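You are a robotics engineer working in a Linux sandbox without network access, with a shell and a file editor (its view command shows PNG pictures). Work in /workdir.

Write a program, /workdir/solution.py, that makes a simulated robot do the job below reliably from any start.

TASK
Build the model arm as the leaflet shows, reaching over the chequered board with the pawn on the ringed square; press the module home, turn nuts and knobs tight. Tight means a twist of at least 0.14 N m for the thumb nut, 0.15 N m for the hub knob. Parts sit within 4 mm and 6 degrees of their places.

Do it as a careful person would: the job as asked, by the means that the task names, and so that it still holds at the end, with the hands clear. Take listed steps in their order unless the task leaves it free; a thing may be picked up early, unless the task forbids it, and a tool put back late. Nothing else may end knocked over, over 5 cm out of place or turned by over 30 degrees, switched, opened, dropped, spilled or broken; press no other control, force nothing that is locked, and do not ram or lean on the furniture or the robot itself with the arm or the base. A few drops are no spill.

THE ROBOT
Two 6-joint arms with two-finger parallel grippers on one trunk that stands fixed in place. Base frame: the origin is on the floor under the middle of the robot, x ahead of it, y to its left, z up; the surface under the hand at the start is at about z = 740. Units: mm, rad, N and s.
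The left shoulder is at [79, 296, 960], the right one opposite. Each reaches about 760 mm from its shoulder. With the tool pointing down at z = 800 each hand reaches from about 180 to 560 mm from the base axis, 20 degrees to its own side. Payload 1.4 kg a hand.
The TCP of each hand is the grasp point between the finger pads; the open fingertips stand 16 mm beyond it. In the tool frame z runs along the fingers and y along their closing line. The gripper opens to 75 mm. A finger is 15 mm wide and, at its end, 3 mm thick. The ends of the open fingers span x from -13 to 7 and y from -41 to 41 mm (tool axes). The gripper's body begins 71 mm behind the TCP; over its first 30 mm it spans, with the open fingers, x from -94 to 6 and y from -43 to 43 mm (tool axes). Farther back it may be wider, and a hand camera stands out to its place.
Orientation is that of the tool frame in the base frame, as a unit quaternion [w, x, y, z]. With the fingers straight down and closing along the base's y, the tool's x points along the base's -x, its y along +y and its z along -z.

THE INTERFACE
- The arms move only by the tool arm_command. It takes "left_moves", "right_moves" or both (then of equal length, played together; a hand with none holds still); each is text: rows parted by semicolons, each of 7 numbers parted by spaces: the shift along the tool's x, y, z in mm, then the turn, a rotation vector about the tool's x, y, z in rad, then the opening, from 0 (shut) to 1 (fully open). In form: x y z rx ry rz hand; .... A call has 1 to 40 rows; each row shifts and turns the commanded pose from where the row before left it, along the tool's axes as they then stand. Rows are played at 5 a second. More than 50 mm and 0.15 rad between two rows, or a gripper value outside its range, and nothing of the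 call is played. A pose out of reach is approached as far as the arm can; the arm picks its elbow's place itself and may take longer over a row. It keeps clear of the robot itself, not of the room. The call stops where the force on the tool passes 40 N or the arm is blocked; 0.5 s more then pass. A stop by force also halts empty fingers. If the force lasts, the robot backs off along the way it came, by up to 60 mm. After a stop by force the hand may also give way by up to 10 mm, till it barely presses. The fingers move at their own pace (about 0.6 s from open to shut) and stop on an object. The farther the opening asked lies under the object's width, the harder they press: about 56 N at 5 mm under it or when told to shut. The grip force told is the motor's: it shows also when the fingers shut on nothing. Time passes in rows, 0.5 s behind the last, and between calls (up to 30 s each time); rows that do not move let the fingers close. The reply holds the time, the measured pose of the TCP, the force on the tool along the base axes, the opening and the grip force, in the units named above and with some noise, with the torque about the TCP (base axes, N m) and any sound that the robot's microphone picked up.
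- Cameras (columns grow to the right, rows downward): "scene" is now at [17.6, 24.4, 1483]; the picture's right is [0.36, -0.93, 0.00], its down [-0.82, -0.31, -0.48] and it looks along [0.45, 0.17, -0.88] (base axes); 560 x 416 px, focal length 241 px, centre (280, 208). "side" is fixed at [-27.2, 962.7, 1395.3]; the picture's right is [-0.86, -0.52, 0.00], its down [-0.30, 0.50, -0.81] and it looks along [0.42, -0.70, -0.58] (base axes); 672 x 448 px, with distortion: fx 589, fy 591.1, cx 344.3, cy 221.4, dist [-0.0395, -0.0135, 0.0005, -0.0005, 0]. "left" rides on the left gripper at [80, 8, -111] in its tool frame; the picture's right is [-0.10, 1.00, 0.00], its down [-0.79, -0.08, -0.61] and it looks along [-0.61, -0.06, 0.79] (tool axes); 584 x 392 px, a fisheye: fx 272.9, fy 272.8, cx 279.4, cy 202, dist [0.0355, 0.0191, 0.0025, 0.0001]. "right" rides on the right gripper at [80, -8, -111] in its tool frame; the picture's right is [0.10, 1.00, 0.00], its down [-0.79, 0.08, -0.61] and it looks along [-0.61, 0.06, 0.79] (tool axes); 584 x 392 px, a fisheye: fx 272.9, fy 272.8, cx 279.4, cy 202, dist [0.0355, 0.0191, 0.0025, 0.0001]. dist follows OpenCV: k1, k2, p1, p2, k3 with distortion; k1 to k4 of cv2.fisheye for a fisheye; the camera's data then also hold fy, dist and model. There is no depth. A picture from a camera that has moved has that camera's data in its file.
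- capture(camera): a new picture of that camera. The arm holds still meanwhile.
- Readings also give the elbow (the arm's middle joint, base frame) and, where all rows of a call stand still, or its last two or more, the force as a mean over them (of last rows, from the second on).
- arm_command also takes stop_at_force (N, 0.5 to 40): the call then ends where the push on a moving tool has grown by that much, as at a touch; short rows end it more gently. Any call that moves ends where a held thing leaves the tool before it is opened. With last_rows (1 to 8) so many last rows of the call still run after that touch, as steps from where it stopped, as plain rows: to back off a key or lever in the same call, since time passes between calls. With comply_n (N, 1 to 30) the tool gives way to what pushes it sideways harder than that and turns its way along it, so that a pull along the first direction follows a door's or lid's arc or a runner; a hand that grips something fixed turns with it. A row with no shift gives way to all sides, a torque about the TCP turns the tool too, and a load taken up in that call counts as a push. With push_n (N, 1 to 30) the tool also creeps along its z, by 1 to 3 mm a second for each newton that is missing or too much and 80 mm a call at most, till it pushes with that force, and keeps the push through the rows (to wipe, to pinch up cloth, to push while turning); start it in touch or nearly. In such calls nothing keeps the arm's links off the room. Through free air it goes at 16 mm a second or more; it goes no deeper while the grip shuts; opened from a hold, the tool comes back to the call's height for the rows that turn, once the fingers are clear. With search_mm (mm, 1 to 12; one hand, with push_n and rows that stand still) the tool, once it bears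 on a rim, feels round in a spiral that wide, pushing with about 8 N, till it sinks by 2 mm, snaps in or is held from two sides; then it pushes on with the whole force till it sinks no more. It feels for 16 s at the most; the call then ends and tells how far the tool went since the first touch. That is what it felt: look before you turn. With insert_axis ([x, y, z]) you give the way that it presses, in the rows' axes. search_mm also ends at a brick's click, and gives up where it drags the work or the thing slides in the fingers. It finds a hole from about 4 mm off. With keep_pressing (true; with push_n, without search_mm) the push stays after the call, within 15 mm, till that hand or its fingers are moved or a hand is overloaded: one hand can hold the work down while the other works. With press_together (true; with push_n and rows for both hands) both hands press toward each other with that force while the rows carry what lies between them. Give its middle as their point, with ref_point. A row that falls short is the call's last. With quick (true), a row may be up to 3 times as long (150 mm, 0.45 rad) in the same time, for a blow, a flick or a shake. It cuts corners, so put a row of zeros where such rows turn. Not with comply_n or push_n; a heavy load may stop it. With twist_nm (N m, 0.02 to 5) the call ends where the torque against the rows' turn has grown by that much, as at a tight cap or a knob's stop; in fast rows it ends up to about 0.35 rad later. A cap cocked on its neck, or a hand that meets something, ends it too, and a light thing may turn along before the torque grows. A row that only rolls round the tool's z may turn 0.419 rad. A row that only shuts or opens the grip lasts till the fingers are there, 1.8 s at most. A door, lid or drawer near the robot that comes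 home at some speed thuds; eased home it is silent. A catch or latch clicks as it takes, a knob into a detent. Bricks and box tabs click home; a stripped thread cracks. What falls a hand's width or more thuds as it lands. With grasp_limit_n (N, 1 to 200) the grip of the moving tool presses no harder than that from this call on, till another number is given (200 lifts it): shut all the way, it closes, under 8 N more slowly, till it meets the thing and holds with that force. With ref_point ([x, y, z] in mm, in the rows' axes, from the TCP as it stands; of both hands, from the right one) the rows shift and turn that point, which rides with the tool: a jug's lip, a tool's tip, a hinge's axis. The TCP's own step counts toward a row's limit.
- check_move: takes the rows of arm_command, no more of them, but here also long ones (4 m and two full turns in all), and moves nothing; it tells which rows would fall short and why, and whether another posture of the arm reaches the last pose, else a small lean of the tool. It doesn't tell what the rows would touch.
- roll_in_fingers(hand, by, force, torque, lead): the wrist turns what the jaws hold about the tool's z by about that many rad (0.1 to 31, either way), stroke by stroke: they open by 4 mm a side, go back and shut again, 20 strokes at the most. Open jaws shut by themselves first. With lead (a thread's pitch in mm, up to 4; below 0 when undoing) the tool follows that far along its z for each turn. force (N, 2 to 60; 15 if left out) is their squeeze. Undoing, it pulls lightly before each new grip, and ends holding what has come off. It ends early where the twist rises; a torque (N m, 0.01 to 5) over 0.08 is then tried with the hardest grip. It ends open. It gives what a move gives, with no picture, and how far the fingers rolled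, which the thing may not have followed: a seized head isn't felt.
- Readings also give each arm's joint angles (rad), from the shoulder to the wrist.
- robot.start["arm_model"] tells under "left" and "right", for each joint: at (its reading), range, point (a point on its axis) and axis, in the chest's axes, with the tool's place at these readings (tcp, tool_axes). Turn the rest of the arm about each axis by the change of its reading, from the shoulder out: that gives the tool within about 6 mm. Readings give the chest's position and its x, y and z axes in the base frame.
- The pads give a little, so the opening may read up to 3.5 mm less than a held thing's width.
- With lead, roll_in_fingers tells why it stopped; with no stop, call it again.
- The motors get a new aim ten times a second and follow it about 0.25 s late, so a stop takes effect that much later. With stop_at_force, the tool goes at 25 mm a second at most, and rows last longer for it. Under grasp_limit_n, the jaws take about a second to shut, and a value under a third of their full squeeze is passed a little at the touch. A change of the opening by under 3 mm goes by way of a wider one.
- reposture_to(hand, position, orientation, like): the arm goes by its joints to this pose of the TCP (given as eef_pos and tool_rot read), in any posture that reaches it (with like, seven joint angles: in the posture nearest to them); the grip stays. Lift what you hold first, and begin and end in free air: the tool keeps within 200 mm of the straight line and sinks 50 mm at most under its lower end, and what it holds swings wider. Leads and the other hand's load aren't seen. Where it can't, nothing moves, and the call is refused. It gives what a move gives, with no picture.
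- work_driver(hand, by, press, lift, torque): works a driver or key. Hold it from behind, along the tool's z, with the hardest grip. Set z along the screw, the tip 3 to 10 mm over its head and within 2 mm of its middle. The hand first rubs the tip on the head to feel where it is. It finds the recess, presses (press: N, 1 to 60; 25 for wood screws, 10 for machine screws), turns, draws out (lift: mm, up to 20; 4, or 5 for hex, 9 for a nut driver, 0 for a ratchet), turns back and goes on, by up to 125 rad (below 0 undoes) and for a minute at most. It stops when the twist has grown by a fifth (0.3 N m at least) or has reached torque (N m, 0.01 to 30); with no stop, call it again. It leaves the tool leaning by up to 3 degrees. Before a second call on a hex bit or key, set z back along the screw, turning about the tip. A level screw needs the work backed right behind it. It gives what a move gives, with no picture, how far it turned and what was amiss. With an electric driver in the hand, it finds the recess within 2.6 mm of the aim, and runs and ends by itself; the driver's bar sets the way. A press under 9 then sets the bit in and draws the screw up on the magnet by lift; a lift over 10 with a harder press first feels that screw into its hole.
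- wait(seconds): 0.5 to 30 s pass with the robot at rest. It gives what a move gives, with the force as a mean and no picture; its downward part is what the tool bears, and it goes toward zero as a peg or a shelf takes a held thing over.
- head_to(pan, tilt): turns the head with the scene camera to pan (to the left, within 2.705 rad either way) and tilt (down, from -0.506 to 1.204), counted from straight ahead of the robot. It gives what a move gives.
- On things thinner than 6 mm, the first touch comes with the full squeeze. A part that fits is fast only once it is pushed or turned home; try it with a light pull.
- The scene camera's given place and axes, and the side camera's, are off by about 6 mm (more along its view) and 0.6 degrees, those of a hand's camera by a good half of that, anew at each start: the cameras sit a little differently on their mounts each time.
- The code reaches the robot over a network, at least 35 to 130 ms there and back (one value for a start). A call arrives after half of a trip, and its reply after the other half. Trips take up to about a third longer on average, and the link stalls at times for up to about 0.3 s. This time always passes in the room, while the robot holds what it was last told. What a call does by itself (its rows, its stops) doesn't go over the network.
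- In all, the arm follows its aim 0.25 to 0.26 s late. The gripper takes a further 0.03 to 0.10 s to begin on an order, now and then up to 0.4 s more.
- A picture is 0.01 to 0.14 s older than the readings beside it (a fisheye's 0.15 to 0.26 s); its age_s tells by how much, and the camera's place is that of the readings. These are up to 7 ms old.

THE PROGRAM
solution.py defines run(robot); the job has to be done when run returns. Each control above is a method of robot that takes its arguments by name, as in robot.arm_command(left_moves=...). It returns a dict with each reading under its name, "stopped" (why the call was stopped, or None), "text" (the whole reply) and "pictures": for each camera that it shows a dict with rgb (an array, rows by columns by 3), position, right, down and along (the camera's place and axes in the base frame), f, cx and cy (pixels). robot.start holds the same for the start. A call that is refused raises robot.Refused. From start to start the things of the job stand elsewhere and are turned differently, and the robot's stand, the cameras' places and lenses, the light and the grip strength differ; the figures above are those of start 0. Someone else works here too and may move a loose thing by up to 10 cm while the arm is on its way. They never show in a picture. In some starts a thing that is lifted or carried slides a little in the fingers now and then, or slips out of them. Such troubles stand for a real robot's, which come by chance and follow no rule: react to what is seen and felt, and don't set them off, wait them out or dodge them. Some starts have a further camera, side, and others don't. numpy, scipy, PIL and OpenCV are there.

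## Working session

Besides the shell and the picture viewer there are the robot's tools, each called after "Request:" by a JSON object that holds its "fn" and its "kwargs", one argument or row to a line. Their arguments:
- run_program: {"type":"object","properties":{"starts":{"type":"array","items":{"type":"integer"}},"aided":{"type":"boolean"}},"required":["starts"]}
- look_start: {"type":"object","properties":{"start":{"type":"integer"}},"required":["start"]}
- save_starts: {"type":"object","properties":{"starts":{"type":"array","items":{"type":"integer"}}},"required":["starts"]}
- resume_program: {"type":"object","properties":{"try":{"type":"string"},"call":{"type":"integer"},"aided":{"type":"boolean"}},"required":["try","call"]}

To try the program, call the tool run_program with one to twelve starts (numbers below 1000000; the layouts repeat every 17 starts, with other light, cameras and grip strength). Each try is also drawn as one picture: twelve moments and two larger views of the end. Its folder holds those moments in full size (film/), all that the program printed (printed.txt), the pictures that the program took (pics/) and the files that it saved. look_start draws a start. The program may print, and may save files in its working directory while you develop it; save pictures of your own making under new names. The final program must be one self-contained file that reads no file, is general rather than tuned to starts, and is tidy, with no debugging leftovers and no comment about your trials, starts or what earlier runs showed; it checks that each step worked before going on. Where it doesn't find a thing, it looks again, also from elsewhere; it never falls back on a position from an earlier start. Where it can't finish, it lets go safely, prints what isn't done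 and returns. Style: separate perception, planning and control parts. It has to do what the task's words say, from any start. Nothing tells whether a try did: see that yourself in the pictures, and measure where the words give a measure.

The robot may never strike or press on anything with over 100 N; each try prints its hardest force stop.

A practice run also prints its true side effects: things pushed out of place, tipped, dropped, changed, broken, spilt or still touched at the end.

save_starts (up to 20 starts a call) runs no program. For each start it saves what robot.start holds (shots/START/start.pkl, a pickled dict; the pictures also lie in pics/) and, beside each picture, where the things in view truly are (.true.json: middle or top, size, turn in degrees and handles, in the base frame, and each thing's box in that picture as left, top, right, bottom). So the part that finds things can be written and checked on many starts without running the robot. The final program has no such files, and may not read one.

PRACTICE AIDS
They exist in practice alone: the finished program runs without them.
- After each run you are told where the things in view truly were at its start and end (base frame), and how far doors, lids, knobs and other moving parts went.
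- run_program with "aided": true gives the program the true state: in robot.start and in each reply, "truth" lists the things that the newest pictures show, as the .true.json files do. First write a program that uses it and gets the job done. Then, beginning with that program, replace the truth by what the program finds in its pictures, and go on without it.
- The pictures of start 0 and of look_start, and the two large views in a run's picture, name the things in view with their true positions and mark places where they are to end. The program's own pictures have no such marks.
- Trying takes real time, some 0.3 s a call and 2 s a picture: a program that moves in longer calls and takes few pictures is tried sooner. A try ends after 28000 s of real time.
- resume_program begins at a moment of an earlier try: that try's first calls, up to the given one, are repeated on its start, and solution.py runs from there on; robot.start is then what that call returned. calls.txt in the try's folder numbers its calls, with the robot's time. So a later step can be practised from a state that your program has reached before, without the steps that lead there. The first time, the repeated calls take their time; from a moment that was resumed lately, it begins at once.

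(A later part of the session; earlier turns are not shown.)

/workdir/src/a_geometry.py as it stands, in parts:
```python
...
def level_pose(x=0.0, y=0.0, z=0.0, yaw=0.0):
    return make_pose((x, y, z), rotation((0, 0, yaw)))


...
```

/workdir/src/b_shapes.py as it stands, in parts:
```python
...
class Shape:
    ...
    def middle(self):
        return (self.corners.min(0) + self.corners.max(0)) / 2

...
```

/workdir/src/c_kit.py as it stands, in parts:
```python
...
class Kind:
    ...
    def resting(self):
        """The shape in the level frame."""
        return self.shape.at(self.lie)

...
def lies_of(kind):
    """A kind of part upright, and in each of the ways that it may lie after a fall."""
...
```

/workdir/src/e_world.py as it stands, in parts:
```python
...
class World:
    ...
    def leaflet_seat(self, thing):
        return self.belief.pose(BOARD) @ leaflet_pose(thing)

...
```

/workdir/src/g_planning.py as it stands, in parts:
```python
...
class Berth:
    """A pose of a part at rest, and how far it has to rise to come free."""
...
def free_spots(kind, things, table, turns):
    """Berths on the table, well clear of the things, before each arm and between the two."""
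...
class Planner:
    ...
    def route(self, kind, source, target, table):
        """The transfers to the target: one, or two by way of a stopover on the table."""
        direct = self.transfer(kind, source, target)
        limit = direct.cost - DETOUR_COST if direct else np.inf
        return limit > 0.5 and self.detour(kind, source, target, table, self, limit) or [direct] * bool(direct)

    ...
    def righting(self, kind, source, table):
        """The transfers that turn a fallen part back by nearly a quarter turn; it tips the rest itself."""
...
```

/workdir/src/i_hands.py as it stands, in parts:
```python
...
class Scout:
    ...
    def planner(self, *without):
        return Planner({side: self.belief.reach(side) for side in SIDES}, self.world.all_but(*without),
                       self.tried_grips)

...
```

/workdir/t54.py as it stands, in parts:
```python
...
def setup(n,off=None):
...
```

```bash
cd /workdir; cat src/g_planning.py
```

```text
# =============================================================================
# Planning: grasps, stopovers and paths
# =============================================================================

LEANS = np.array([-33, -24, -12, 0, 8, 16, 24, 32, 39, 45, 50, 56]) * DEG
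JAW_GAPS = (10.0, 6.0, 3.5)
HOVER = 12.0
LEAST_MARGIN = 0.04
DETOUR_COST = 1.2
RAKE_GAP = 10.0
LONGEST_STROKE = 200 * DEG
STROKE_GAP = 5.0
PATH_GAP, NARROW_GAP = 16.0, 7.0
CRUISE_HEIGHT = 45.0
JOINT_LEVERS = np.array([500, 450, 350, 250, 200, 120])
FURNITURE = (block(600, 0, 1000, 1800, TABLE_Z - 50, TABLE_Z) + block(0, 0, 356, 900, 600, 915)
             + block(0, 0, 100, 110, 900, 1500) + block(60, 300, 130, 130, 900, 1030)
             + block(60, -300, 130, 130, 900, 1030))


@dataclass
class Berth:
    """A pose of a part at rest, and how far it has to rise to come free."""
    pose: np.ndarray
    depth: float = 0.0


@dataclass
class Transfer:
    """One pick and place, with the tool's pose in the part's frame before and after the jaws shut."""
    cost: float
    side: str
    kind: Kind
    grip: Grip
    approach: np.ndarray
    grasp: np.ndarray
    target: Berth
    pick_opening: float
    release_opening: float


def grasp_of(grip, yaw, lean, roll=0.0):
    """The tool's pose with the end of the fingers over the grip's middle, at the tips' height."""
    axes = rotation((0, 0, yaw)) @ rotation((roll, 0, 0)) @ leaning_axes(lean)
    anchor = axes @ (np.clip(lean / (8 * DEG), -4, 2.5) - 0.5, 0, FINGERTIP)
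    lowest = min(axes[2] @ (x, side * (grip.width / 2 + 9), FINGERTIP)
                 for x in (-7, FINGER_FRONT) for side in (-1, 1))
    return make_pose((grip.x - anchor[0], grip.y - anchor[1], grip.tip - lowest), axes)


@cache
def grasps_of(kind):
    """Grips, each with a row of equivalent grasps: as the part is held, and as it is approached."""
    yaws = {"y": (0, 180), "x": (90, 270), "any": range(0, 360, 10)}
    symmetries = inverse(kind.lie) @ [level_pose(yaw=2 * np.pi * turn / kind.turns) for turn in range(kind.turns)]
    grips, *grasps = zip(*(
        (grip, symmetries @ grasp_of(grip, yaw * DEG, lean),
         symmetries @ grasp_of(grip, yaw * DEG + grip.swing, lean, grip.roll))
        for grip in kind.grips for yaw in yaws[grip.across]
        if yaw - yaws[grip.across][0] < 360 / kind.turns for lean in LEANS))
    return grips, *np.array(grasps)


def widest_opening(kind, grip, grasp):
    """How far the hand can open at a grasp and stay clear of the rest of the part."""
    widest = 0
    for jaw_gap in sorted(JAW_GAPS):
        if kind.resting.gap(hand_hull(grip.width + 2 * jaw_gap), raised(kind.lie @ grasp, 2), 2) < 1.5:
            return widest
        widest = grip.width + 2 * jaw_gap
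    return FULL_OPENING


def headroom(kind, grip, berth):
    """How far the hand rises at a berth to be clear of it, with the part or without."""
    return max(berth.depth, kind.resting.height - grip.tip) + HOVER


def reach_cost(reach, tools, rise):
    """How awkward tool poses are for an arm that also has to rise from them."""
    margin = np.minimum(*(reach.margin(tools + np.multiply.outer(height, level_pose(z=1) - np.eye(4)))
                          for height in (-6, rise)))
    lean = np.arccos(np.clip(-tools[..., 2, 2], -1, 1))
    cost = 0.8 * np.maximum(1 - margin / 0.16, 0) + (lean / (38 * DEG)) ** 2
    return np.where(margin > LEAST_MARGIN, cost, np.inf)


def free_spots(kind, things, table, turns):
    """Berths on the table, well clear of the things, before each arm and between the two."""
    blocked = (footprint(things) | (table == 0)).astype(np.float32)
    half = int((kind.resting.radius + 30) / CELL)
    centred = level_pose(*-kind.resting.middle[:2])
    for yaw in np.arange(0, 359 / turns, 30) * DEG if kind is not MODEL_GRIPPER else ():
        turn = level_pose(yaw=yaw) @ centred
        cells = footprint(kind.resting.at(turn), -CELL * half, (2 * half + 1,) * 2)
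        room = cv2.dilate(cells, round_kernel(18)).astype(np.float32)
        spots = MAP_CORNER + CELL * np.argwhere(cv2.filter2D(blocked, -1, room) < 0.5)
        anchors = (300, 0), (400, 0), (380, 280), (380, -280)
        for index in {norm(spots - anchor).argmin() for anchor in anchors if len(spots)}:
            yield Berth(level_pose(*spots[index], TABLE_Z) @ turn @ kind.lie)


def nearest_turn(kind, seat, pose):
    """The turn that leaves a part looking the same on its seat, and brings it nearest to a pose."""
    pitch = 2 * np.pi / kind.turns
    return level_pose(yaw=pitch * round(yaw_of(inverse(seat) @ pose) / pitch))


def raking_poses(spot, out):
    """Poses of a shut hand, leaning outward, whose lowest fingertip is at a spot."""
    corners = hand_shape(0).corners
    tips, bearing = corners[corners[:, 2] > FINGERTIP - 1], np.arctan2(out[1], out[0])
    for lean, yaw, roll in itertools.product(range(24, 58, 3), range(-32, 33, 8), range(-90, 91, 15)):
        axes = rotation(UP * (bearing + yaw * DEG)) @ leaning_axes(lean * DEG) @ rotation(UP * roll * DEG)
        yield make_pose(spot - min(tips @ axes.T, key=UP.dot), axes)


def trailed(shape, pose, spot, shift):
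    """The pose of a part after one spot of it has been drawn along, with the rest trailing."""
    lever = spot - transform(pose, shape.middle)
    angle = np.arctan2(np.cross(lever, shift)[2], lever @ shift)
    left = 2 * np.arctan(np.tan(angle / 2) * np.exp(-norm(shift) / (1.1 * shape.radius)))
    return shifted(turned(pose, UP * (angle - left), spot), shift)


class Planner:
    """Plans for one part, among the things that stand round it; it shuns grips that were tried again."""

    def __init__(self, reaches, obstacles, tried=()):
        self.reaches, self.things, self.tried = reaches, obstacles, tried
        self.obstacles = obstacles + FURNITURE
        self._openings = {}

    def opening_at(self, tool, width, widest):
        """The cost of the tightness round a grip, and how far the hand can open there."""
        key = width, widest, *np.rint(tool[:3].ravel() * 50)
        if key not in self._openings:
            best = np.inf, None
            for cost, jaw_gap in zip((0, 0.1, 0.4), JAW_GAPS):
                opening = width + 2 * jaw_gap
                if cost >= best[0] or opening > widest:
                    continue
                gap = self.obstacles.gap(hand_hull(opening), raised(tool, 3), 4)
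                if gap > 1.5 and self.obstacles.gap(hand_hull(opening), raised(tool, 35), 2) > 1.5:
                    best = min(best, (cost + 0.3 * (4 - gap), opening))
            self._openings[key] = best
        return self._openings[key]

    def _best_turn(self, tools, costs, width, widest):
        """Cost, index and opening of the best of some equivalent tool poses."""
        best = np.inf, 0, None
        for index in np.argsort(costs):
            if costs[index] >= best[0]:
                break
            cost, opening = self.opening_at(tools[index], width, widest)
            if costs[index] + cost < best[0]:
                best = costs[index] + cost, index, opening
        return best

    def _options(self, kind, source, target):
        """Every hand and grasp with its least cost and, for both ends, its poses and costs."""
        grips, held, approached = grasps_of(kind)
        for side, reach in self.reaches.items():
            ends = []
            for berth, grasps, weight in ((source, approached, 0.6),
                                          (target, held, 1.0) if target else (source, approached, 1.0)):
                rise = np.array([[headroom(kind, grip, berth)] for grip in grips])
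                ends += berth.pose @ grasps, weight * reach_cost(reach, berth.pose @ grasps, rise)
            least = ends[1].min(1) + ends[3].min(1)
            for i in np.flatnonzero(least < np.inf):
                yield least[i] + self.grip_cost(side, grips[i]), side, grips[i], held[i], *(end[i] for end in ends)

    def grip_cost(self, side, grip):
        return grip.cost + 0.7 * max(self.tried.count((side, grip)) - 1, 0)

    def transfer(self, kind, source, target, limit=np.inf):
        """The best way, if any costs less than the limit, to take a part from one berth to another.

        With no target, it is the best way to pick the part up.
        """
        best = None
        options = sorted(self._options(kind, source, target), key=lambda option: option[0])
        for least, side, grip, held, picks, pick_costs, places, place_costs in options:
            if least >= limit:
                break
            span = (grip.width + 18 * abs(np.sin(grip.swing))) / np.cos(grip.swing)
            widest = widest_opening(kind, grip, held[0])
            pick_cost, i, pick_opening = self._best_turn(picks, pick_costs, round(span), widest)
            swung = picks[i] @ inverse(held[i])
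            if pick_cost >= limit or grip.swing and self.things.gap(kind.shape, swung, 3) < 3:
                continue
            place_cost, j, release_opening = self._best_turn(places, place_costs, grip.width, widest)
            if pick_cost + place_cost + self.grip_cost(side, grip) < limit:
                limit = pick_cost + place_cost + self.grip_cost(side, grip)
                best = Transfer(limit, side, kind, grip, inverse(source.pose) @ picks[i], held[i],
                                Berth(places[j] @ inverse(held[i]), (target or source).depth),
                                pick_opening, min(release_opening, grip.width + 12))
        return best

    def is_tight(self, pickup, source):
        """Whether a pickup needs the jaws askew, or leaves the hand little room to draw back."""
        tool = source.pose @ pickup.approach
        back = UP - self.reaches[pickup.side].arm.outward(tool[:3, 3])
        return pickup.grip.askew or self.things.gap(hand_hull(FULL_OPENING), shifted(tool, 70 * back), 20) < 20

    def route(self, kind, source, target, table):
        """The transfers to the target: one, or two by way of a stopover on the table."""
        direct = self.transfer(kind, source, target)
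        limit = direct.cost - DETOUR_COST if direct else np.inf
        return limit > 0.5 and self.detour(kind, source, target, table, self, limit) or [direct] * bool(direct)

    def detour(self, kind, source, target, table, later, limit=np.inf):
        """The best two transfers by way of a stopover; the planner `later` plans the second."""
        def least_cost(spot):
            return sum(min((option[0] for option in self._options(kind, *leg)), default=np.inf)
                       for leg in ((source, spot), (spot, target)))

        best = []
        spots = [(least_cost(spot), spot) for spot in free_spots(kind, self.things + later.things, table, kind.turns)]
        for least, spot in sorted(spots, key=lambda entry: entry[0]):
            first = least < limit - 0.2 and self.transfer(kind, source, spot, limit)
            second = first and later.transfer(kind, first.target, target, limit - first.cost)
            if second:
                best, limit = [first, second], first.cost + second.cost
        return best

    def righting(self, kind, source, table):
        """The transfers that turn a fallen part back by nearly a quarter turn; it tips the rest itself."""
        axis = unit(rotation_vector(inverse(kind.righted.lie) @ kind.lie))
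        tilted = [(tilt / 10, Berth(kind.shape.grounded(spot.pose @ make_pose(axes=rotation(axis * tilt * DEG)), TABLE_Z)))
                  for spot in free_spots(kind.righted, self.things, table, 1) for tilt in (8, 16)]
        direct = [(cost + leg.cost, leg) for cost, target in tilted if (leg := self.transfer(kind, source, target))]
        if direct:
            return [min(direct, key=lambda entry: entry[0])[1]]
        usable = [(cost + leg.cost, target) for cost, target in tilted if (leg := self.transfer(kind, target, None))]
        detours = (self.detour(kind, source, target, table, self)
                   for _, target in sorted(usable, key=lambda entry: entry[0]))
        return next(filter(None, detours), [])

    def rake(self, kind, pose):
        """The cost of the pickup that follows, the hand and its poses for the best stroke that draws a bar nearer."""
        best = np.inf, None, None
        for side, reach in self.reaches.items():
            for end, tools in self._rake_strokes(reach, kind, pose):
                pickup = self.transfer(kind, Berth(end), None, best[0])
                cost = pickup.cost if pickup else 9 + reach.arm.radius_of(end[:3, 3]) / 1000
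                best = min(best, (cost, side, tools), key=lambda entry: entry[0])
        return best

    def _rake_strokes(self, reach, kind, pose):
        """Strokes of the fingertips behind the nearer end of a bar: its pose after each, and the tool's poses."""
        grip = min((grip for grip in kind.grips if grip.swing),
                   key=lambda grip: reach.arm.radius_of(transform(pose, (grip.x, grip.y, 0))))
        spot, away = transform(pose, (grip.x, grip.y, 1)), pose[:3, "xy".index(grip.across)]
        away = away * np.sign(away @ reach.arm.outward(spot))
        edge = spot + away * grip.width / 2
        first = self._fingertips_at(reach, edge + away * RAKE_GAP,
                                    lambda tool: tool[2, 2] - 3 * min(reach.margin(tool), 0.14))
        for heading, length in itertools.product((-40, -20, 0, 20, 40), (30, 50, 75, 100, 130) * (first is not None)):
            shift = rotation(UP * heading * DEG) @ away * -length
            end = trailed(kind.shape, pose, spot, shift)
            if self.things.gap(kind.shape, end, 10) >= 10:
                last = self._fingertips_at(reach, edge + away * 5 + shift, lambda tool: -np.trace(first[:3, :3].T @ tool[:3, :3]))
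                if last is not None:
                    yield end, (first, last)

    def _fingertips_at(self, reach, spot, cost):
        """The cheapest pose, if any, that has the shut fingertips at a spot and the hand clear."""
        tools = np.array(list(raking_poses(spot, reach.arm.outward(spot))))
        return next((tool for tool in sorted(tools[reach.margin(tools) > LEAST_MARGIN], key=cost)
                     if self.obstacles.gap(hand_hull(0), raised(tool, 2), 1) > 0.5), None)

    def resting_place(self, kind, side, grasp, width, table):
        """The best spot on the table for a part that a hand holds by this grasp, or None."""
        def cost(spot):
            tool = spot.pose @ grasp
            return (reach_cost(self.reaches[side], tool, kind.shape.height + HOVER)
                    + self.opening_at(tool, width, FULL_OPENING)[0])

        for lie in lies_of(kind):
            spot = min(free_spots(lie, self.things, table, 1), key=cost, default=None)
            if spot and cost(spot) < np.inf:
                return spot
        return None

    def vantage(self, side, tool, hull, blinds, camera, marks):
        """A tool pose near this one from which its camera sees the marks past the blinds."""
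        away = unit(tool[:3, :3] @ camera[:3, 3] * (-1, -1, 0))
        shifts = [away * ahead + np.cross(UP, away) * aside + UP * rise
                  for ahead in (0, 12) for aside in (0, -22, 22) for rise in (0, 10, 20)]

        def worth(shift):
            pose = shifted(tool, shift)
            if shift.any() and (self.reaches[side].margin(pose) < LEAST_MARGIN
                                or self.obstacles.gap(hull, pose, 8) < 8):
                return -np.inf
            hidden = blinds.hides(transform(inverse(pose), marks), camera[:3, 3], 2.5)
            return -hidden.sum() / (len(marks) + 1) - norm(shift) / 100

        return shifted(tool, max(shifts, key=worth))

    def stroke(self, grip, seat):
        """The hand, its first pose and the angle of the best clockwise stroke on a nut or knob."""
        step, best = 10 * DEG, (0, None, None, 0)
        for lean, (side, reach) in itertools.product(sorted(LEANS, key=abs), self.reaches.items()):
            ease = np.cos(lean) ** 4
            if best[0] >= ease * LONGEST_STROKE:
                break
            tools = np.array([seat @ grasp_of(grip, -yaw, lean) for yaw in np.arange(36) * step])
            free = [cost < np.inf and self.obstacles.gap(hand_hull(grip.width + 2 * STROKE_GAP), tool, 4) > 3
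                    for tool, cost in zip(tools, reach_cost(reach, tools, 22))]
            for first in range(len(tools)):
                angle = min((np.argmin(np.r_[np.roll(free, -first), False]) - 1) * step, LONGEST_STROKE)
                if ease * angle > best[0]:
                    best = ease * angle, side, tools[first], angle
        return best[1:]

    def path(self, side, start, goal, hull, gap):
        """Joint angles to pass between two tool poses with a hull this far from everything, or None."""
        reach = self.reaches[side]
        ends = [(pose[:3, 3], self.obstacles.gap(hull, pose, gap)) for pose in (start, goal)]
        near = norm(goal[:2, 3] - start[:2, 3]) < 50
        lowest = max(start[2, 3], goal[2, 3], TABLE_Z + CRUISE_HEIGHT + hull.height)
        routes = ([lifted(reach, start, lowest + rise, radius), lifted(reach, goal, lowest + rise, radius)]
                  for rise in (10, 40, 70, 100, 140, 190) for radius in (np.inf, 420, 320))
        for vias in itertools.chain([[]] * int(near), routes):
            corners = reach.joints(np.array([start, *vias, goal]))
            if not np.isnan(corners).any() and all(reach.margin(via) > 0 for via in vias):
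                if all(self._leg_is_clear(reach, *leg, hull, gap, ends) for leg in itertools.pairwise(corners)):
                    return corners
        return self.path(side, start, goal, hull, NARROW_GAP) if gap > NARROW_GAP else None

    def _leg_is_clear(self, reach, first, last, hull, gap, ends):
        count = int(norm((last - first) * JOINT_LEVERS) / 18) + 2
        for joints in np.linspace(first, last, count)[1:]:
            tool = reach.forward(joints)
            needed = min(gap, *(room - 2 + 0.12 * norm(tool[:2, 3] - end[:2]) for end, room in ends))
            if self.obstacles.gap(hull, tool, max(needed, 1)) < needed:
                return False
        return True


def lifted(reach, tool, height, radius):
    """A tool pose at this height and within this radius, leaning as little more as need be."""
    out = reach.arm.outward(tool[:3, 3])
    excess = max((tool[:3, 3] - reach.arm.base) @ out - radius, 0)
    tool = shifted(tool, UP * (height - tool[2, 3]) - out * excess)
    poses = [turned(tool, np.cross(out, UP) * lean * DEG, tool[:3, 3])
             for lean in (0, 6, -6, 12, -12, 20, 30, 40, 50, 60, 75)]
    return poses[np.argmax(reach.margin(poses) > LEAST_MARGIN)]
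```

```bash
cd /workdir; cat src/c_kit.py; cat rec.py; cat t67.py; cat t68.py
```

```text
@dataclass(frozen=True)
class Grip:
    """Two faces to hold a part by: their middle, the line between them and the tips' height.

    For more reach the jaws may come down askew and bring the part round as they
    shut: by `swing` about the vertical and by `roll` about the faces' length.
    """
    x: float
    y: float
    across: str
    width: float
    tip: float
    cost: float = 0.0
    swing: float = 0.0
    roll: float = 0.0

    @property
    def askew(self):
        return bool(self.swing or self.roll)


@dataclass(eq=False)
class Kind:
    """A kind of part, upright or fallen; `turns` is how often it looks the same in a full turn.

    A fallen part has the pose `lie` in a level frame on the table, in which its grips are
    given. A quarter turn makes it the kind `righted`.
    """
    shape: Shape
    turns: int
    colours: tuple
    grips: tuple = ()
    lie: np.ndarray = field(default_factory=make_pose)
    righted: "Kind" = None

    @cached_property
    def resting(self):
        """The shape in the level frame."""
        return self.shape.at(self.lie)

    def settled(self, pose):
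        """The pose at rest on the table that is nearest to this one."""
        frame = pose @ inverse(self.lie)
        return level_pose(*frame[:2, 3], TABLE_Z, yaw_of(frame)) @ self.lie


def bar_grips(across, width, places):
    """Grips across a bar at places along it, of which the first is the best."""
    return tuple(Grip(place * (across == "y"), place * (across == "x"), across, width, 1.2,
                      abs(place - places[0]) / 50 + np.sqrt(abs(swing) / 30) + 0.8 * abs(roll),
                      swing * DEG, roll * 3.3 / (width + 3))
                 for place in places for swing in range(-48, 49, 12) for roll in (0, -1, 1))


def hub_holes(z):
    return hole(0, 0, z, 5.5) + joined(hole(x, y, z, 4.6) for x, y in four(8.45, 8.45))


# A colour is a range of hue (degrees), of saturation and of brightness, with the table as grey 1.
GREY = ((-180, 360), (0, 0.2), (0.55, 9))
BLACK = ((-180, 360), (0, 0.25), (0, 0.6))
WOOD = ((15, 48), (0.3, 0.75), (0.4, 9))
YELLOW = ((36, 62), (0.4, 1), (0.4, 9))
ORANGE = ((5, 28), (0.5, 1), (0.4, 9))
RED = ((-20, 12), (0.3, 1), (0.3, 9))
PURPLE = ((255, 310), (0.25, 1), (0.2, 9))
BLUE = ((200, 240), (0.3, 1), (0.2, 9))
GREEN = ((120, 170), (0.3, 1), (0.2, 9))

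TABLE_Z = 740.0
ROUND = 24
BOARD_TOP = 20.0
SHOULDER_X, SHOULDER_Y, POST_Y = -90.0, 47.0, 33.0
BASEBOARD = Kind(
    box(0, 0, 309.5, 189.4, 2.5, 19.3, 0.5) + chequer(67, -11, 20.1, 18)
    + rectangle(67, -11, 20.1, 157.7, 157.7, outside=1)
    + pocket(SHOULDER_X - 10, SHOULDER_Y, 43.2, 23.2, 2.65, 20, 39.8)
    + pocket(-42, -45.1, 33.7, 59.7, 2.45, 20, 26.5)
    + joined(cylinder(SHOULDER_X, SHOULDER_Y + y, 11.8, 20, 54.9)
             + pin(SHOULDER_X, SHOULDER_Y + y, 5, 54.9, 74) for y in (-POST_Y, POST_Y))
    + joined(cylinder(x - 110.1, y - 53, 7.5, 20, 24.5) + pin(x - 110.1, y - 53, 4.6, 24.5, 31, top=3.2)
             for x, y in four(26, 16)),
    1, (WOOD, RED))
PAWN = Kind(
    cone(0, 0, 0, 3, 13.6, 13.6) + circle(0, 0, 0.5, 13.6) + cone(0, 0, 4, 14, 10.4, 5.4)
    + cone(0, 0, 14.3, 16, 8.8, 8.8, 0.5) + cone(0, 0, 19, 22.5, 8.6, 8.6)
    + cone(0, 0, 22.5, 25, 8, 4, 0.3) + circle(0, 0, 21.8, 8.4),
    ROUND, (BLACK,), (Grip(0, 0, "y", 9, 10),))
BATTERY = Kind(
    box(0, 0, 32, 58, 0, 18.3) + joined(line((-15, y, 18.3), (15, y, 18.3)) for y in (-11.8, 11.8)),
    2, (YELLOW, BLACK), (Grip(0, 0, "x", 32, 9.5), Grip(0, 0, "y", 58, 9.5, 0.2)))
DRIVER_BOARD = Kind(
    box(0, 0, 62, 42, 0, 1.6, rounding=2) + joined(hole(x, y, 1.6, 4.8) for x, y in four(26, 16))
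    + box(8, 0, 15.7, 7.8, 1.6, 7.8) + box(-24.5, 0, 8.9, 17.9, 1.6, 14.8)
    + cylinder(-12, 12, 7.2, 1.6, 13),
    1, (BLUE, GREEN), (Grip(8, 0, "y", 8, 2.5), Grip(-24.5, 0, "y", 18, 5, 0.2),
                       Grip(8, 0, "x", 16, 2.5, 0.3), Grip(-24.5, 0, "x", 9, 5, 0.3)))
MODULE = Kind(
    box(0, 0, 22.4, 14.5, 0, 18) + rectangle(0, 0, 18, 14.3, 10.3, outside=-1),
    2, (RED,), (Grip(0, 0, "y", 15, 7), Grip(0, 0, "x", 22, 7, 0.1)))
SERVO_SHAPE = (
    box(0, 0, 39.9, 20, 0, 35) + box(0, 0, 54, 18.2, 24.5, 26.8) + cylinder(10, 0, 15.6, 35, 43)
    + box(10, 0, 7.8, 7.8, 43, 50.7) + pin(10, 0, 5, 50.7, 72, 2)
    + joined(circle(x, y, 26.8, 3.1) for x, y in four(23.7, 4.8)))
SERVO_GRIPS = (Grip(0, 0, "y", 20, 23.5), Grip(0, 0, "x", 54, 19, 0.4), Grip(10, 0, "any", 5, 54, 0.9))
SHOULDER_SERVO = Kind(SERVO_SHAPE, 1, (BLACK,), SERVO_GRIPS)
ELBOW_SERVO = Kind(SERVO_SHAPE, 1, (BLUE,), SERVO_GRIPS)
CLAMP_BAR = Kind(
    box(0, 0, 24.7, 87.8, 0, 6.8, rounding=5) + hole(0, 0, 6.8, 17.2)
    + hole(0, -POST_Y, 6.8, 5.75) + hole(0, POST_Y, 6.8, 5.75),
    2, (GREY,), bar_grips("x", 25, (0, -22, 22)))
THUMB_NUT = Kind(cylinder(0, 0, 20.4, 3, 14.2) + hole(0, 0, 14.2, 4.9) + cylinder(0, 0, 12, 0, 3),
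                 ROUND, (YELLOW,), (Grip(0, 0, "y", 21, 5),))
HORN = Kind(
    cylinder(0, 0, 33.9, 0, 8.8) + rectangle(0, 0, 8.8, 7.8, 7.8, 3)
    + joined(pin(x, y, 4.1, 8.8, 15.3) for x, y in four(8.48, 8.48)),
    4, (GREY,), (Grip(0, 0, "any", 34, 1.2),))
UPPER_ARM = Kind(
    box(34, 0, 220, 31.2, 0, 7, rounding=4) + pocket(120, 0, 43.1, 23.1, 2.7, 7, 27) + hub_holes(7)
    + cylinder(-58, 0, 29.4, 7, 11.2) + pin(-58, 0, 7.8, 11.2, 47),
    1, (ORANGE,), bar_grips("y", 31, (20, 0, 45, -25, 70)) + (Grip(-58, 0, "any", 8, 15, 1.2),))
HUB_KNOB = Kind(cylinder(0, 0, 25, 0.6, 14.2) + hole(0, 0, 14.2, 5) + block(0, 0, 9, 9, 0, 0.6),
                ROUND, (BLACK,), (Grip(0, 0, "y", 25, 4),))
COUNTERWEIGHT = Kind(cylinder(0, 0, 30.3, 0, 14.6) + hole(0, 0, 14.6, 8.1),
                     ROUND, (YELLOW,), (Grip(0, 0, "y", 30, 4),))
FOREARM = Kind(
    box(19.4, 0, 162, 29.2, 0, 7.1, rounding=4) + pocket(85, 0, 23.4, 17.5, 2.6, 7.1, 17.6)
    + pocket(-45, 0, 25.8, 14.9, 2, 7.1, 16.4) + hub_holes(7.1),
    1, (GREEN,), bar_grips("y", 29, (15, 0, 50)))
MODEL_GRIPPER = Kind(
    box(0, 0, 27.6, 21.7, 75, 88.1) + box(0, 0, 20, 14.8, 45, 75) + block(0, 0, 20, 14, 0, 45)
    + cylinder(0, 0, 10.9, 88.1, 91.2) + pin(0, 0, 4, 91.2, 102, top=3.4),
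    2, (BLACK,), (Grip(0, 0, "y", 22, 78.5), Grip(0, 0, "x", 28, 78.5)))
STAND_SHAPE = box(0, 0, 60, 60, 0, 6.3) + pocket(0, 0, 24.6, 18.6, 7.2, 6.3, 61)
STAND_FLOOR, STAND_DEPTH = 8.0, 53.0
LOADED_STAND = Kind(STAND_SHAPE + MODEL_GRIPPER.shape.at(level_pose(z=STAND_FLOOR)), 2, (WOOD,))
FINGER_SERVO = Kind(
    box(0, 0, 23, 11.9, 0, 22.7) + cylinder(0, 0, 10.9, 22.7, 25.8) + pin(0, 0, 4, 25.8, 37, top=3.4),
    2, (PURPLE,), (Grip(0, 0, "y", 12, 12.5), Grip(0, 0, "x", 23, 12.5, 0.1),
                  Grip(0, 0, "any", 4, 28, 0.9)))
PUSH_ROD = Kind(
    box(0, 0, 142, 12, 0, 6.6, rounding=3) + hole(-65, 0, 6.6, 4.8) + hole(65, 0, 6.6, 4.8),
    2, (GREY,), bar_grips("y", 12, (0, -25, 25, -55, 55)))

# The quarter turns after which a dropped part may come to rest.
FALLS = {PAWN: (1,), BATTERY: (1,), MODULE: (1, 2), SHOULDER_SERVO: (1, -1), ELBOW_SERVO: (1, -1),
         THUMB_NUT: (1, 2), HUB_KNOB: (1,), COUNTERWEIGHT: (1,), MODEL_GRIPPER: (1,), FINGER_SERVO: (1,)}


def toppled(kind, grip, quarters, righted):
    """The kind of a part that has fallen over about the line between a grip's faces."""
    axis = np.eye(3)["xy".index(grip.across)]
    lie = min((kind.shape.grounded(make_pose(axes=rotation(axis * (90 * quarters + more) * DEG)))
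               for more in range(-20, 21)), key=lambda pose: transform(pose, kind.shape.centre_of_mass)[2])
    spots = transform(lie, [UP * (grip.tip + higher) for higher in (3, 6)])
    grips = tuple(Grip(x, y, grip.across, grip.width, max(z - 7, 1.2), 0.2 * index)
                  for index, (x, y, z) in enumerate(spots))
    return Kind(kind.shape, kind.turns if quarters == 2 else 1, kind.colours, grips, lie, righted)


@cache
def lies_of(kind):
    """A kind of part upright, and in each of the ways that it may lie after a fall."""
    lies = [kind]
    for grip, quarters in itertools.product(kind.grips, FALLS.get(kind, ())):
        if grip.across != "any":
            lies.append(toppled(kind, grip, quarters, lies[-1] if quarters == 2 else kind))
    return lies


def lie_at(kind, pose):
    """The kind, upright or fallen, of a part that has this pose."""
    return min(lies_of(kind), key=lambda lie: tilt_of(pose @ inverse(lie.lie)))


@dataclass(eq=False)
class Step:
    """A part and its seat on an earlier one, which it first meets `entry` above the seat.

    A part that is pressed or screwed home slides down only till `drive` above its seat.
    `hurdle` is how much higher than the entry it has to pass on its way there. A part that
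    sits on the pins of others is centred on these.
    """
    name: str
    kind: Kind
    base: str
    seat: np.ndarray
    entry: float
    landmarks: tuple = ()
    drive: float = 0.0
    hurdle: float = 0.0
    pins: tuple = ()


BOARD, STAND = "baseboard", "stand"
SCREWED = (THUMB_NUT, HUB_KNOB)
LINKS = (UPPER_ARM, FOREARM)
BARS = (*LINKS, CLAMP_BAR, PUSH_ROD)
SHOULDER_PARTS = ("clamp bar", "shoulder servo")
ELBOW_PARTS = ("upper arm", "elbow servo")
STEPS = (
    Step("pawn", PAWN, BOARD, level_pose(40, -38, BOARD_TOP), 0),
    Step("battery", BATTERY, BOARD, level_pose(-42, -45, BOARD_TOP), 6.5),
    Step("driver board", DRIVER_BOARD, BOARD, level_pose(-110, -53, 25), 6),
    Step("module", MODULE, "driver board", level_pose(8, 0, 1.8), 6, ("driver board",), drive=2),
    Step("shoulder servo", SHOULDER_SERVO, BOARD, level_pose(SHOULDER_X - 10, SHOULDER_Y, BOARD_TOP), 20),
    Step("clamp bar", CLAMP_BAR, BOARD, level_pose(SHOULDER_X, SHOULDER_Y, 55.4), 18.6, hurdle=18),
    Step("first thumb nut", THUMB_NUT, BOARD, level_pose(SHOULDER_X, SHOULDER_Y + POST_Y, 62.2), 11.8,
         drive=5.3),
    Step("second thumb nut", THUMB_NUT, BOARD, level_pose(SHOULDER_X, SHOULDER_Y - POST_Y, 62.2), 11.8,
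         drive=5.3),
    Step("shoulder horn", HORN, "shoulder servo", level_pose(10, 0, 43.5), 28.5, SHOULDER_PARTS),
    Step("upper arm", UPPER_ARM, "shoulder servo", level_pose(10, 0, 53.1), 18.9,
         (*SHOULDER_PARTS, "shoulder horn"), pins=("shoulder horn",)),
    Step("shoulder knob", HUB_KNOB, "shoulder servo", level_pose(10, 0, 60.2), 11.8,
         ("upper arm", "shoulder servo"), drive=5.3),
    Step("first counterweight", COUNTERWEIGHT, "upper arm", level_pose(-58, 0, 12), 35, ("upper arm",)),
    Step("second counterweight", COUNTERWEIGHT, "upper arm", level_pose(-58, 0, 27), 20, ("upper arm",)),
    Step("elbow servo", ELBOW_SERVO, "upper arm", level_pose(120, 0, 7), 20, ("upper arm",)),
    Step("elbow horn", HORN, "elbow servo", level_pose(10, 0, 43.5), 28.5, ELBOW_PARTS),
    Step("forearm", FOREARM, "elbow servo", level_pose(10, 0, 53.1, -90 * DEG), 18.9,
         (*ELBOW_PARTS, "elbow horn"), pins=("elbow horn",)),
    Step("elbow knob", HUB_KNOB, "elbow servo", level_pose(10, 0, 60.2), 11.8, ("forearm", *ELBOW_PARTS),
         drive=5.3),
    Step("model gripper", MODEL_GRIPPER, "forearm", level_pose(85, 0, -57.2), 75, ("forearm",)),
    Step("finger servo", FINGER_SERVO, "forearm", level_pose(-45, 0, 7.4), 9, ("forearm",)),
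    Step("push rod", PUSH_ROD, "forearm", level_pose(20, 0, 34.2), 10.4,
         ("forearm", "finger servo", "model gripper"), pins=("finger servo", "model gripper")),
)
STEP_OF = {step.name: step for step in STEPS}
STOWING = Step("model gripper", MODEL_GRIPPER, STAND, level_pose(z=STAND_FLOOR), STAND_DEPTH, (STAND,))


def leaflet_pose(thing):
    """The pose on the baseboard that the leaflet shows for a part."""
    return np.eye(4) if thing == BOARD else leaflet_pose(STEP_OF[thing].base) @ STEP_OF[thing].seat


LEAFLET_SHAPE = (box(149, 0, 298, 422, -3, 0, 0) + rectangle(149, 0, 0, 298, 422)).at(
    make_pose(axes=rotation((0, -64 * DEG, 0))))
"""Development only: records every call and reply."""
import pickle,time
class Rec:
    def __init__(s,robot):
        s._r=robot; s.start=robot.start; s.Refused=robot.Refused; s.tag=''; s._f=open('rec.pkl','wb'); s.n=0; s.last=robot.start; s.cap=1e9; s.truth=None
        pickle.dump(robot.start,open('start.pkl','wb'))
    def __getattr__(s,name):
        def call(**kw):
            if s.last['t']>s.cap: raise s.Late()
            r=getattr(s._r,name)(**kw); s.n+=1
            if 't' in r: s.last=r
            s.truth=r.get('truth')
            if name!='capture':
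                x=[l for l in r['text'].split('\n') if not l.startswith(('stops so far','t:','left_','right_','left joints','right joints','chest','head pan'))]
                if x and 'log' in s.__dict__: s.log('  TEXT',' | '.join(x)[:400])
            q=dict(r); q['pictures']={k:{a:b for a,b in p.items() if a!='rgb'} for k,p in r.get('pictures',{}).items()}
            pickle.dump(dict(n=s.n,name=name,kw=kw,tag=s.tag,reply=q),s._f); s._f.flush()
            return r
        return call
from t54 import *
for off in (0,3,-3):
    b=setup(5,off); P=level_pose(717,-6,740,99*DEG); pl=b.planner('push rod')
    for k in range(3):
        t0=time.time(); pk=pl.transfer(PUSH_ROD,Berth(P),None); print(off,'pickup',pk and (pk.side,round(pk.cost,1),pk.grip.x,round(pk.grip.swing/DEG),pk.grip.roll),P[:2,3],yaw_of(P)/DEG)
        if pk and pk.cost<4.5: break
        cost,side,T=pl.rake(PUSH_ROD,P)
        if not side: print('none'); break
        a,c=(transform(t,(0,0,16)) for t in T); print('  ',cost,side,a,c,[np.arccos(-t[2,2])/DEG for t in T],b.belief.reach(side).margin(T),norm(step_between(*T)[3:])/DEG,time.time()-t0)
        P=[e for e,t in pl._rake_strokes(pl.reaches[side],PUSH_ROD,P) if np.allclose(t[1],T[1])][0]
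for f in sorted(glob.glob('runs/021*/state_36.pkl')):
    _,b=load_state(f,None); print([ (b.belief.errors[s][3]/DEG).round(1) for s in SIDES],end=' ')
from t54 import *
for sh in ((-45,0),(-30,35),(0,46)):
 for off in (0,-3):
  b=setup(5,off); b.belief.poses[BOARD]=shifted(b.belief.poses[BOARD],(*sh,0)); pl=b.planner('push rod')
  print(sh,'gap to others',b.world.all_but(BOARD).gap(BASEBOARD.shape,b.belief.pose(BOARD),40),'rake',pl.rake(PUSH_ROD,level_pose(717,-6,740,99*DEG))[0])
  for x,y in ((700,-10),(670,-10),(690,-40)):
    o=[]
    for yaw in range(40,150,10):
        P=level_pose(x,y,740,yaw*DEG)
        if pl.things.gap(PUSH_ROD.shape,P,3)<3: o.append('  x '); continue
        pk=pl.transfer(PUSH_ROD,Berth(P),None); o.append('%s%.1f'%(pk.side[0],pk.cost) if pk else '  - ')
    print('%2d'%off,x,y,' '.join(o))
print('          ',' '.join('%4d'%y for y in range(40,150,10)))
```

```bash
cd /workdir; cat > t69.py <<'EOF'
from t54 import *
# righting feasibility
for n in (0,3):
  b=setup(n)
  for step in STEPS:
    if step.kind not in FALLS or step.name.startswith(('second','elbow')): continue
    P0=b.belief.pose(step.name)
    for li,lie in enumerate(lies_of(step.kind)[1:],1):
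        o=[]
        for yaw in (0,60,130,200,290):
            pl=b.planner(step.name)
            xy=P0[:2,3] if step.kind is not MODEL_GRIPPER else next(free_spots(BATTERY,pl.things,b.world.table,1)).pose[:2,3]
            pose=level_pose(*xy,740,yaw*DEG)@level_pose(*-lie.resting.middle[:2])@lie.lie
            t0=time.time()
            if step.kind is MODEL_GRIPPER:
                r=pl.route(lie,Berth(pose),Berth(b.world.leaflet_seat(step.name),75),b.world.table)
            else: r=pl.righting(lie,Berth(pose),b.world.table)
            o.append('%s(%.0fs)'%('+'.join('%s%.1f'%(t.side[0],t.cost) for t in r) or '-',time.time()-t0))
        print(n,step.name,li,xy.round(),' '.join(o),flush=True)
EOF
timeout 550 python t69.py
```

```text
0 pawn 1 [247. -24.] -(113s) l1.7(3s) r2.1+r2.4(8s) r0.6+r2.1(8s) l0.2+r2.1(7s)
0 battery 1 [391. -47.] r1.7(1s) r0.0+r1.7(3s) l2.3(2s) l1.7(2s) r1.7(2s)
0 battery 2 [391. -47.] l0.5+r1.9(4s) l2.4(3s) l1.9(3s) r1.9(3s) r2.0(2s)
0 module 1 [258. 312.] l2.0(1s) l2.1(1s) l0.5+l1.7(6s) l0.7+l2.6(5s) l2.5(1s)
0 module 2 [258. 312.] -(35s) l2.1(2s) l2.6(2s) l2.0(1s) l2.5(2s)
0 module 3 [258. 312.] l2.1(2s) l2.0(1s) l2.2(1s) l3.4(2s) l0.8+l2.5(7s)
0 module 4 [258. 312.] l1.8(1s) l2.2(1s) l1.8(1s) l2.1(2s) l2.2(1s)
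0 shoulder servo 1 [597. 499.] l0.6+l1.1(5s) l0.9+l1.1(4s) -(58s) l1.1(1s) -(52s)
0 shoulder servo 2 [597. 499.] l1.1(1s) l1.1(1s) -(59s) l0.6+l1.3(4s) -(64s)
0 shoulder servo 3 [597. 499.] l2.1(1s) l0.9+l2.0(4s) l0.6+l2.0(4s) -(49s) l1.7(2s)
```

```bash
cd /workdir; timeout 500 python t67.py; ls runs | tr '\n' ' '; cat src/h_arms.py
```

```text
0 pickup None [717.  -6.] 99.0
   4.680505725871781 right [741.84 -52.45 745.98] [ 689.3  -109.03  744.41] [np.float64(57.0), np.float64(36.0)] [0.15 0.17] 21.232266521946894 7.4855263233184814
0 pickup ('right', np.float64(4.7), -25, 0, -0.22) [695.83 -65.47] 69.30813048269019
none
3 pickup None [717.  -6.] 99.0
   4.248505725871781 right [743.18 -64.58 743.24] [ 691.56 -120.72  743.23] [np.float64(48.0), np.float64(29.99999999999999)] [0.13 0.12] 26.152830748739483 5.540299415588379
3 pickup ('right', np.float64(4.2), -25, 0, -0.22) [695.83 -65.47] 69.30813048269019
-3 pickup None [717.  -6.] 99.0
   9.659805875796762 right [741.84 -52.45 745.98] [ 673.51 -127.6   743.23] [np.float64(57.0), np.float64(29.99999999999999)] [0.05 0.05] 30.14263974977174 5.200275182723999
-3 pickup None [684.25 -86.43] 63.8350672853764
none
[np.float64(1.1), np.float64(-1.5)] [np.float64(0.4), np.float64(-0.1)] [np.float64(-3.0), np.float64(-1.8)] [np.float64(-1.5), np.float64(1.7)] [np.float64(1.5), np.float64(0.0)] [np.float64(-0.0), np.float64(4.3)] [np.float64(-3.0), np.float64(-0.6)] [np.float64(-1.7), np.float64(1.2)] [np.float64(-0.8), np.float64(-4.6)] [np.float64(0.1), np.float64(-3.3)] [np.float64(-3.3), np.float64(-0.4)] [np.float64(5.7), np.float64(1.3)] 002_start1 003_start0 004_start0 005_start0 005_start17 005_start34 006_start0 006_start1 006_start10 006_start11 006_start2 006_start3 006_start4 006_start5 006_start6 006_start7 006_start8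 006_start9 007_start0 007_start1 007_start12 007_start13 007_start14 007_start15 007_start16 007_start6 008_start12 009_start6 010_start6 011_start12 012_start12 013_start12 014_start0 014_start1 014_start10 014_start11 014_start12 014_start2 014_start3 014_start4 014_start6 014_start7 014_start8 014_start9 015_start1 016_start1 017_start1 018_start9 019_start9 020_start5 021_start0 021_start10 021_start12 021_start13 021_start14 021_start15 021_start16 021_start2 021_start28 021_start4 021_start5 021_start9 022_start5 # =============================================================================
# Control: moving the arms
# =============================================================================

ROW_SHIFT, ROW_TURN, CALL_ROWS = 46.0, 0.145, 40
ERROR_PACE = 0.022  # rad a row by which the error of a joint's reading can change
JOINT_STIFFNESS = np.array([80, 80, 80, 10, 10, 10.0])  # N m per rad
LARGEST_TRIM = np.r_[12, 12, 14, np.full(3, 3 * DEG)]


class Setback(Exception):
    """Something has not gone as planned; the step can be taken up again."""


class OutOfReach(Setback):
    """An arm has stopped short of a pose."""


def eased(count):
    """Shares of a way for rows that start and end gently."""
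    weights = np.r_[0.5, np.ones(max(count - 1, 0)), 0.5, 0.2]
    return np.cumsum(weights) / weights.sum()


def rows_between(start, end, shift=ROW_SHIFT, turn=ROW_TURN):
    step = step_between(start, end)
    return int(max(norm(step[:3]) / shift, norm(step[3:]) / turn)) + 1


def straight(start, end, shares):
    return [stepped(start, step_between(start, end) * share) for share in shares]


class Arms:
    """Sends rows to the robot and keeps the belief abreast of its readings.

    An arm's trim is the step by which its command has lately led its reading in free air.
    """

    def __init__(self, robot):
        start = robot.start
        chest = make_pose(start["chest position"], orthonormal(np.transpose(start["chest axes"])))
        self.robot, self.reply = robot, start
        self.kinematics = {side: Kinematics(start["arm_model"][side], chest) for side in SIDES}
        self.belief = Belief(self.kinematics)
        self.commands = {side: self.reading(side) for side in SIDES}
        self.trims = {side: np.zeros(6) for side in SIDES}
        self.openings = {side: min(self.width(side), FULL_OPENING) for side in SIDES}
        self.heard_snap = False
        self._take(start)

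    def joints(self, side):
        return np.array(self.reply[f"{side}_joint angles"])[MOVING_JOINTS]

    def reading(self, side):
        return make_pose(self.reply[f"{side}_eef_pos"],
                         self.kinematics[side].forward(self.joints(side))[:3, :3])

    def width(self, side):
        return self.reply[f"{side}_gripper_width"]

    def lift_force(self, side):
        """The upward force on the tool, as the shoulder bears it: the elbow's friction drops out."""
        arm, force = self.kinematics[side], self.reply[f"{side}_force"]
        points = arm.chain(self.joints(side))[0]
        lever = points[4] - points[1]
        return force[2] - arm.outward(points[4]) @ force * lever[2] / norm(lever[:2])

    def _take(self, reply):
        self.reply = reply
        self.heard_snap |= any(sound in reply["text"].partition("heard:")[2] for sound in ("snap", "click"))
        for side in SIDES:
            force = self.lift_force(side)
            self.belief.arm_moved(side, self.reading(side), self.joints(side),
                                  UP * (force - np.clip(force, -2, 1.5)))

    def play(self, paths, **options):
        """Commands each given hand through its poses, which are meant as readings."""
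        sides, last, poses = list(paths), [self.commands[side] for side in paths], []
        turn = ROW_TURN * (3 if options.get("quick") else 1)
        for goals in zip(*paths.values()):
            count = max(max(rows_between(a, b, ROW_SHIFT, turn), self._rows_to_keep_true(side, a, b))
                        for side, a, b in zip(sides, last, goals))
            poses += zip(*(straight(a, b, np.arange(1, count + 1) / count) for a, b in zip(last, goals)))
            last = goals
        for first in range(0, len(poses), CALL_ROWS):
            self._call(dict(zip(sides, zip(*poses[first:first + CALL_ROWS]))), options)

    def _rows_to_keep_true(self, side, start, end):
        """How many rows a move needs so that the true joints keep up with their readings."""
        arm, reach = self.kinematics[side], self.belief.reach(side)
        joints = arm.joints([start, end])
        if np.isnan(joints).any():
            return 1
        errors = arm.joints([reach.forward(row) for row in joints]) - joints
        return int(np.nan_to_num(np.ptp(errors, axis=0)).max() / ERROR_PACE) + 1

    def _call(self, paths, options):
        moves = {}
        for side, poses in paths.items():
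            steps = [inverse(a) @ b for a, b in zip((self.commands[side], *poses), poses)]
            rows = [np.r_[step[:3, 3], rotation_vector(step), self.openings[side] / FULL_OPENING]
                    for step in steps]
            moves[f"{side}_moves"] = "; ".join(" ".join(f"{value:.5f}" for value in row) for row in rows)
        try:
            reply = self.robot.arm_command(**moves, **options)
        except self.robot.Refused as refusal:
            raise Setback(refusal) from refusal
        self.commands.update({side: make_pose(poses[-1][:3, 3], orthonormal(poses[-1][:3, :3]))
                              for side, poses in paths.items()})
        self._take(reply)
        if reply["stopped"] or "approached as far as" in reply["text"]:
            self.commands.update({side: self.reading(side) for side in paths})
            self.trims.update({side: np.zeros(6) for side in paths})
            raise Setback(reply["stopped"]) if reply["stopped"] else OutOfReach("a pose was out of reach")

    def sweep(self, goals):
        """Takes hands to readings by turning their joints evenly."""
        ways = {side: (self.kinematics[side], self.joints(side), self.kinematics[side].joints(goal))
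                for side, goal in goals.items()}
        shares = eased(max(self._rows_for(*way) for way in ways.values()))
        self.play({side: [arm.forward(first + (last - first) * share) for share in (*shares, 1, 1)]
                   for side, (arm, first, last) in ways.items()})

    @staticmethod
    def _rows_for(arm, first, last):
        poses = [arm.forward(joints) for joints in np.linspace(first, last, 5)]
        return max(rows_between(a, b, ROW_SHIFT / 4.6, ROW_TURN / 4.1) for a, b in itertools.pairwise(poses))

    def follow(self, side, corners, goal):
        """Passes through rows of joint angles, and ends with the tool truly at the goal."""
        arm, poses = self.kinematics[side], []
        for first, last in itertools.pairwise(corners):
            poses += [arm.forward(first + (last - first) * share)
                      for share in eased(self._rows_for(arm, first, last))]
        end = stepped(self.belief.reading_for(side, goal), self.trims[side] / 2)
        rest = step_between(poses[-1], end)
        self.play({side: [stepped(pose, rest * (i + 1) / len(poses)) for i, pose in enumerate(poses)]
                   + [end]})
        self.retrim(side, 0.8)

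    def retrim(self, side, gain):
        """Updates the trim; what lasts of it is an error in the tally of the commands."""
        lead = step_between(self.reading(side), self.commands[side])
        self.trims[side] += gain * (lead.clip(-LARGEST_TRIM, LARGEST_TRIM) - self.trims[side])
        lasting = 0.12 * self.trims[side]
        self.commands[side] = stepped(self.commands[side], -lasting)
        self.trims[side] -= lasting

    def command_for(self, side, tool):
        """The command that takes the tool to a true pose."""
        return stepped(self.belief.reading_for(side, tool), self.trims[side])

    def glide(self, side, command, pace, rest=0):
        """Goes straight to a command at `pace` mm a row, then rests for some rows."""
        count = rows_between(self.commands[side], command, pace, 0.1)
        shares = eased(count) if count > 2 else (0.5, 1)
        self.play({side: straight(self.commands[side], command, shares) + [command] * rest})

    def move(self, side, tool, pace=15.0, rest=0, free=True):
        """Takes the tool straight to a true pose; `free` tells that nothing will be in its way."""
        self.glide(side, self.command_for(side, tool), pace, rest)
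        if free:
            self.retrim(side, 0.7)

    def set_opening(self, side, opening, **options):
        self.openings[side] = opening
        self.play({side: [self.commands[side]]}, **options)

    def relax(self, side):
        """Brings the command back to where the tool is, so that it barely presses."""
        self.glide(side, stepped(self.reading(side), self.trims[side] / 2), 12)

    def sag(self, side, point):
        """The step of the command that makes a tool at rest press down by 1 N more at a point."""
        jacobian = self.kinematics[side].jacobian_and_load(self.joints(side))[0]
        wrench = np.r_[-UP, np.cross(point - self.belief.tool(side)[:3, 3], -UP)] / 1000
        return jacobian @ (jacobian.T @ wrench / JOINT_STIFFNESS)
```

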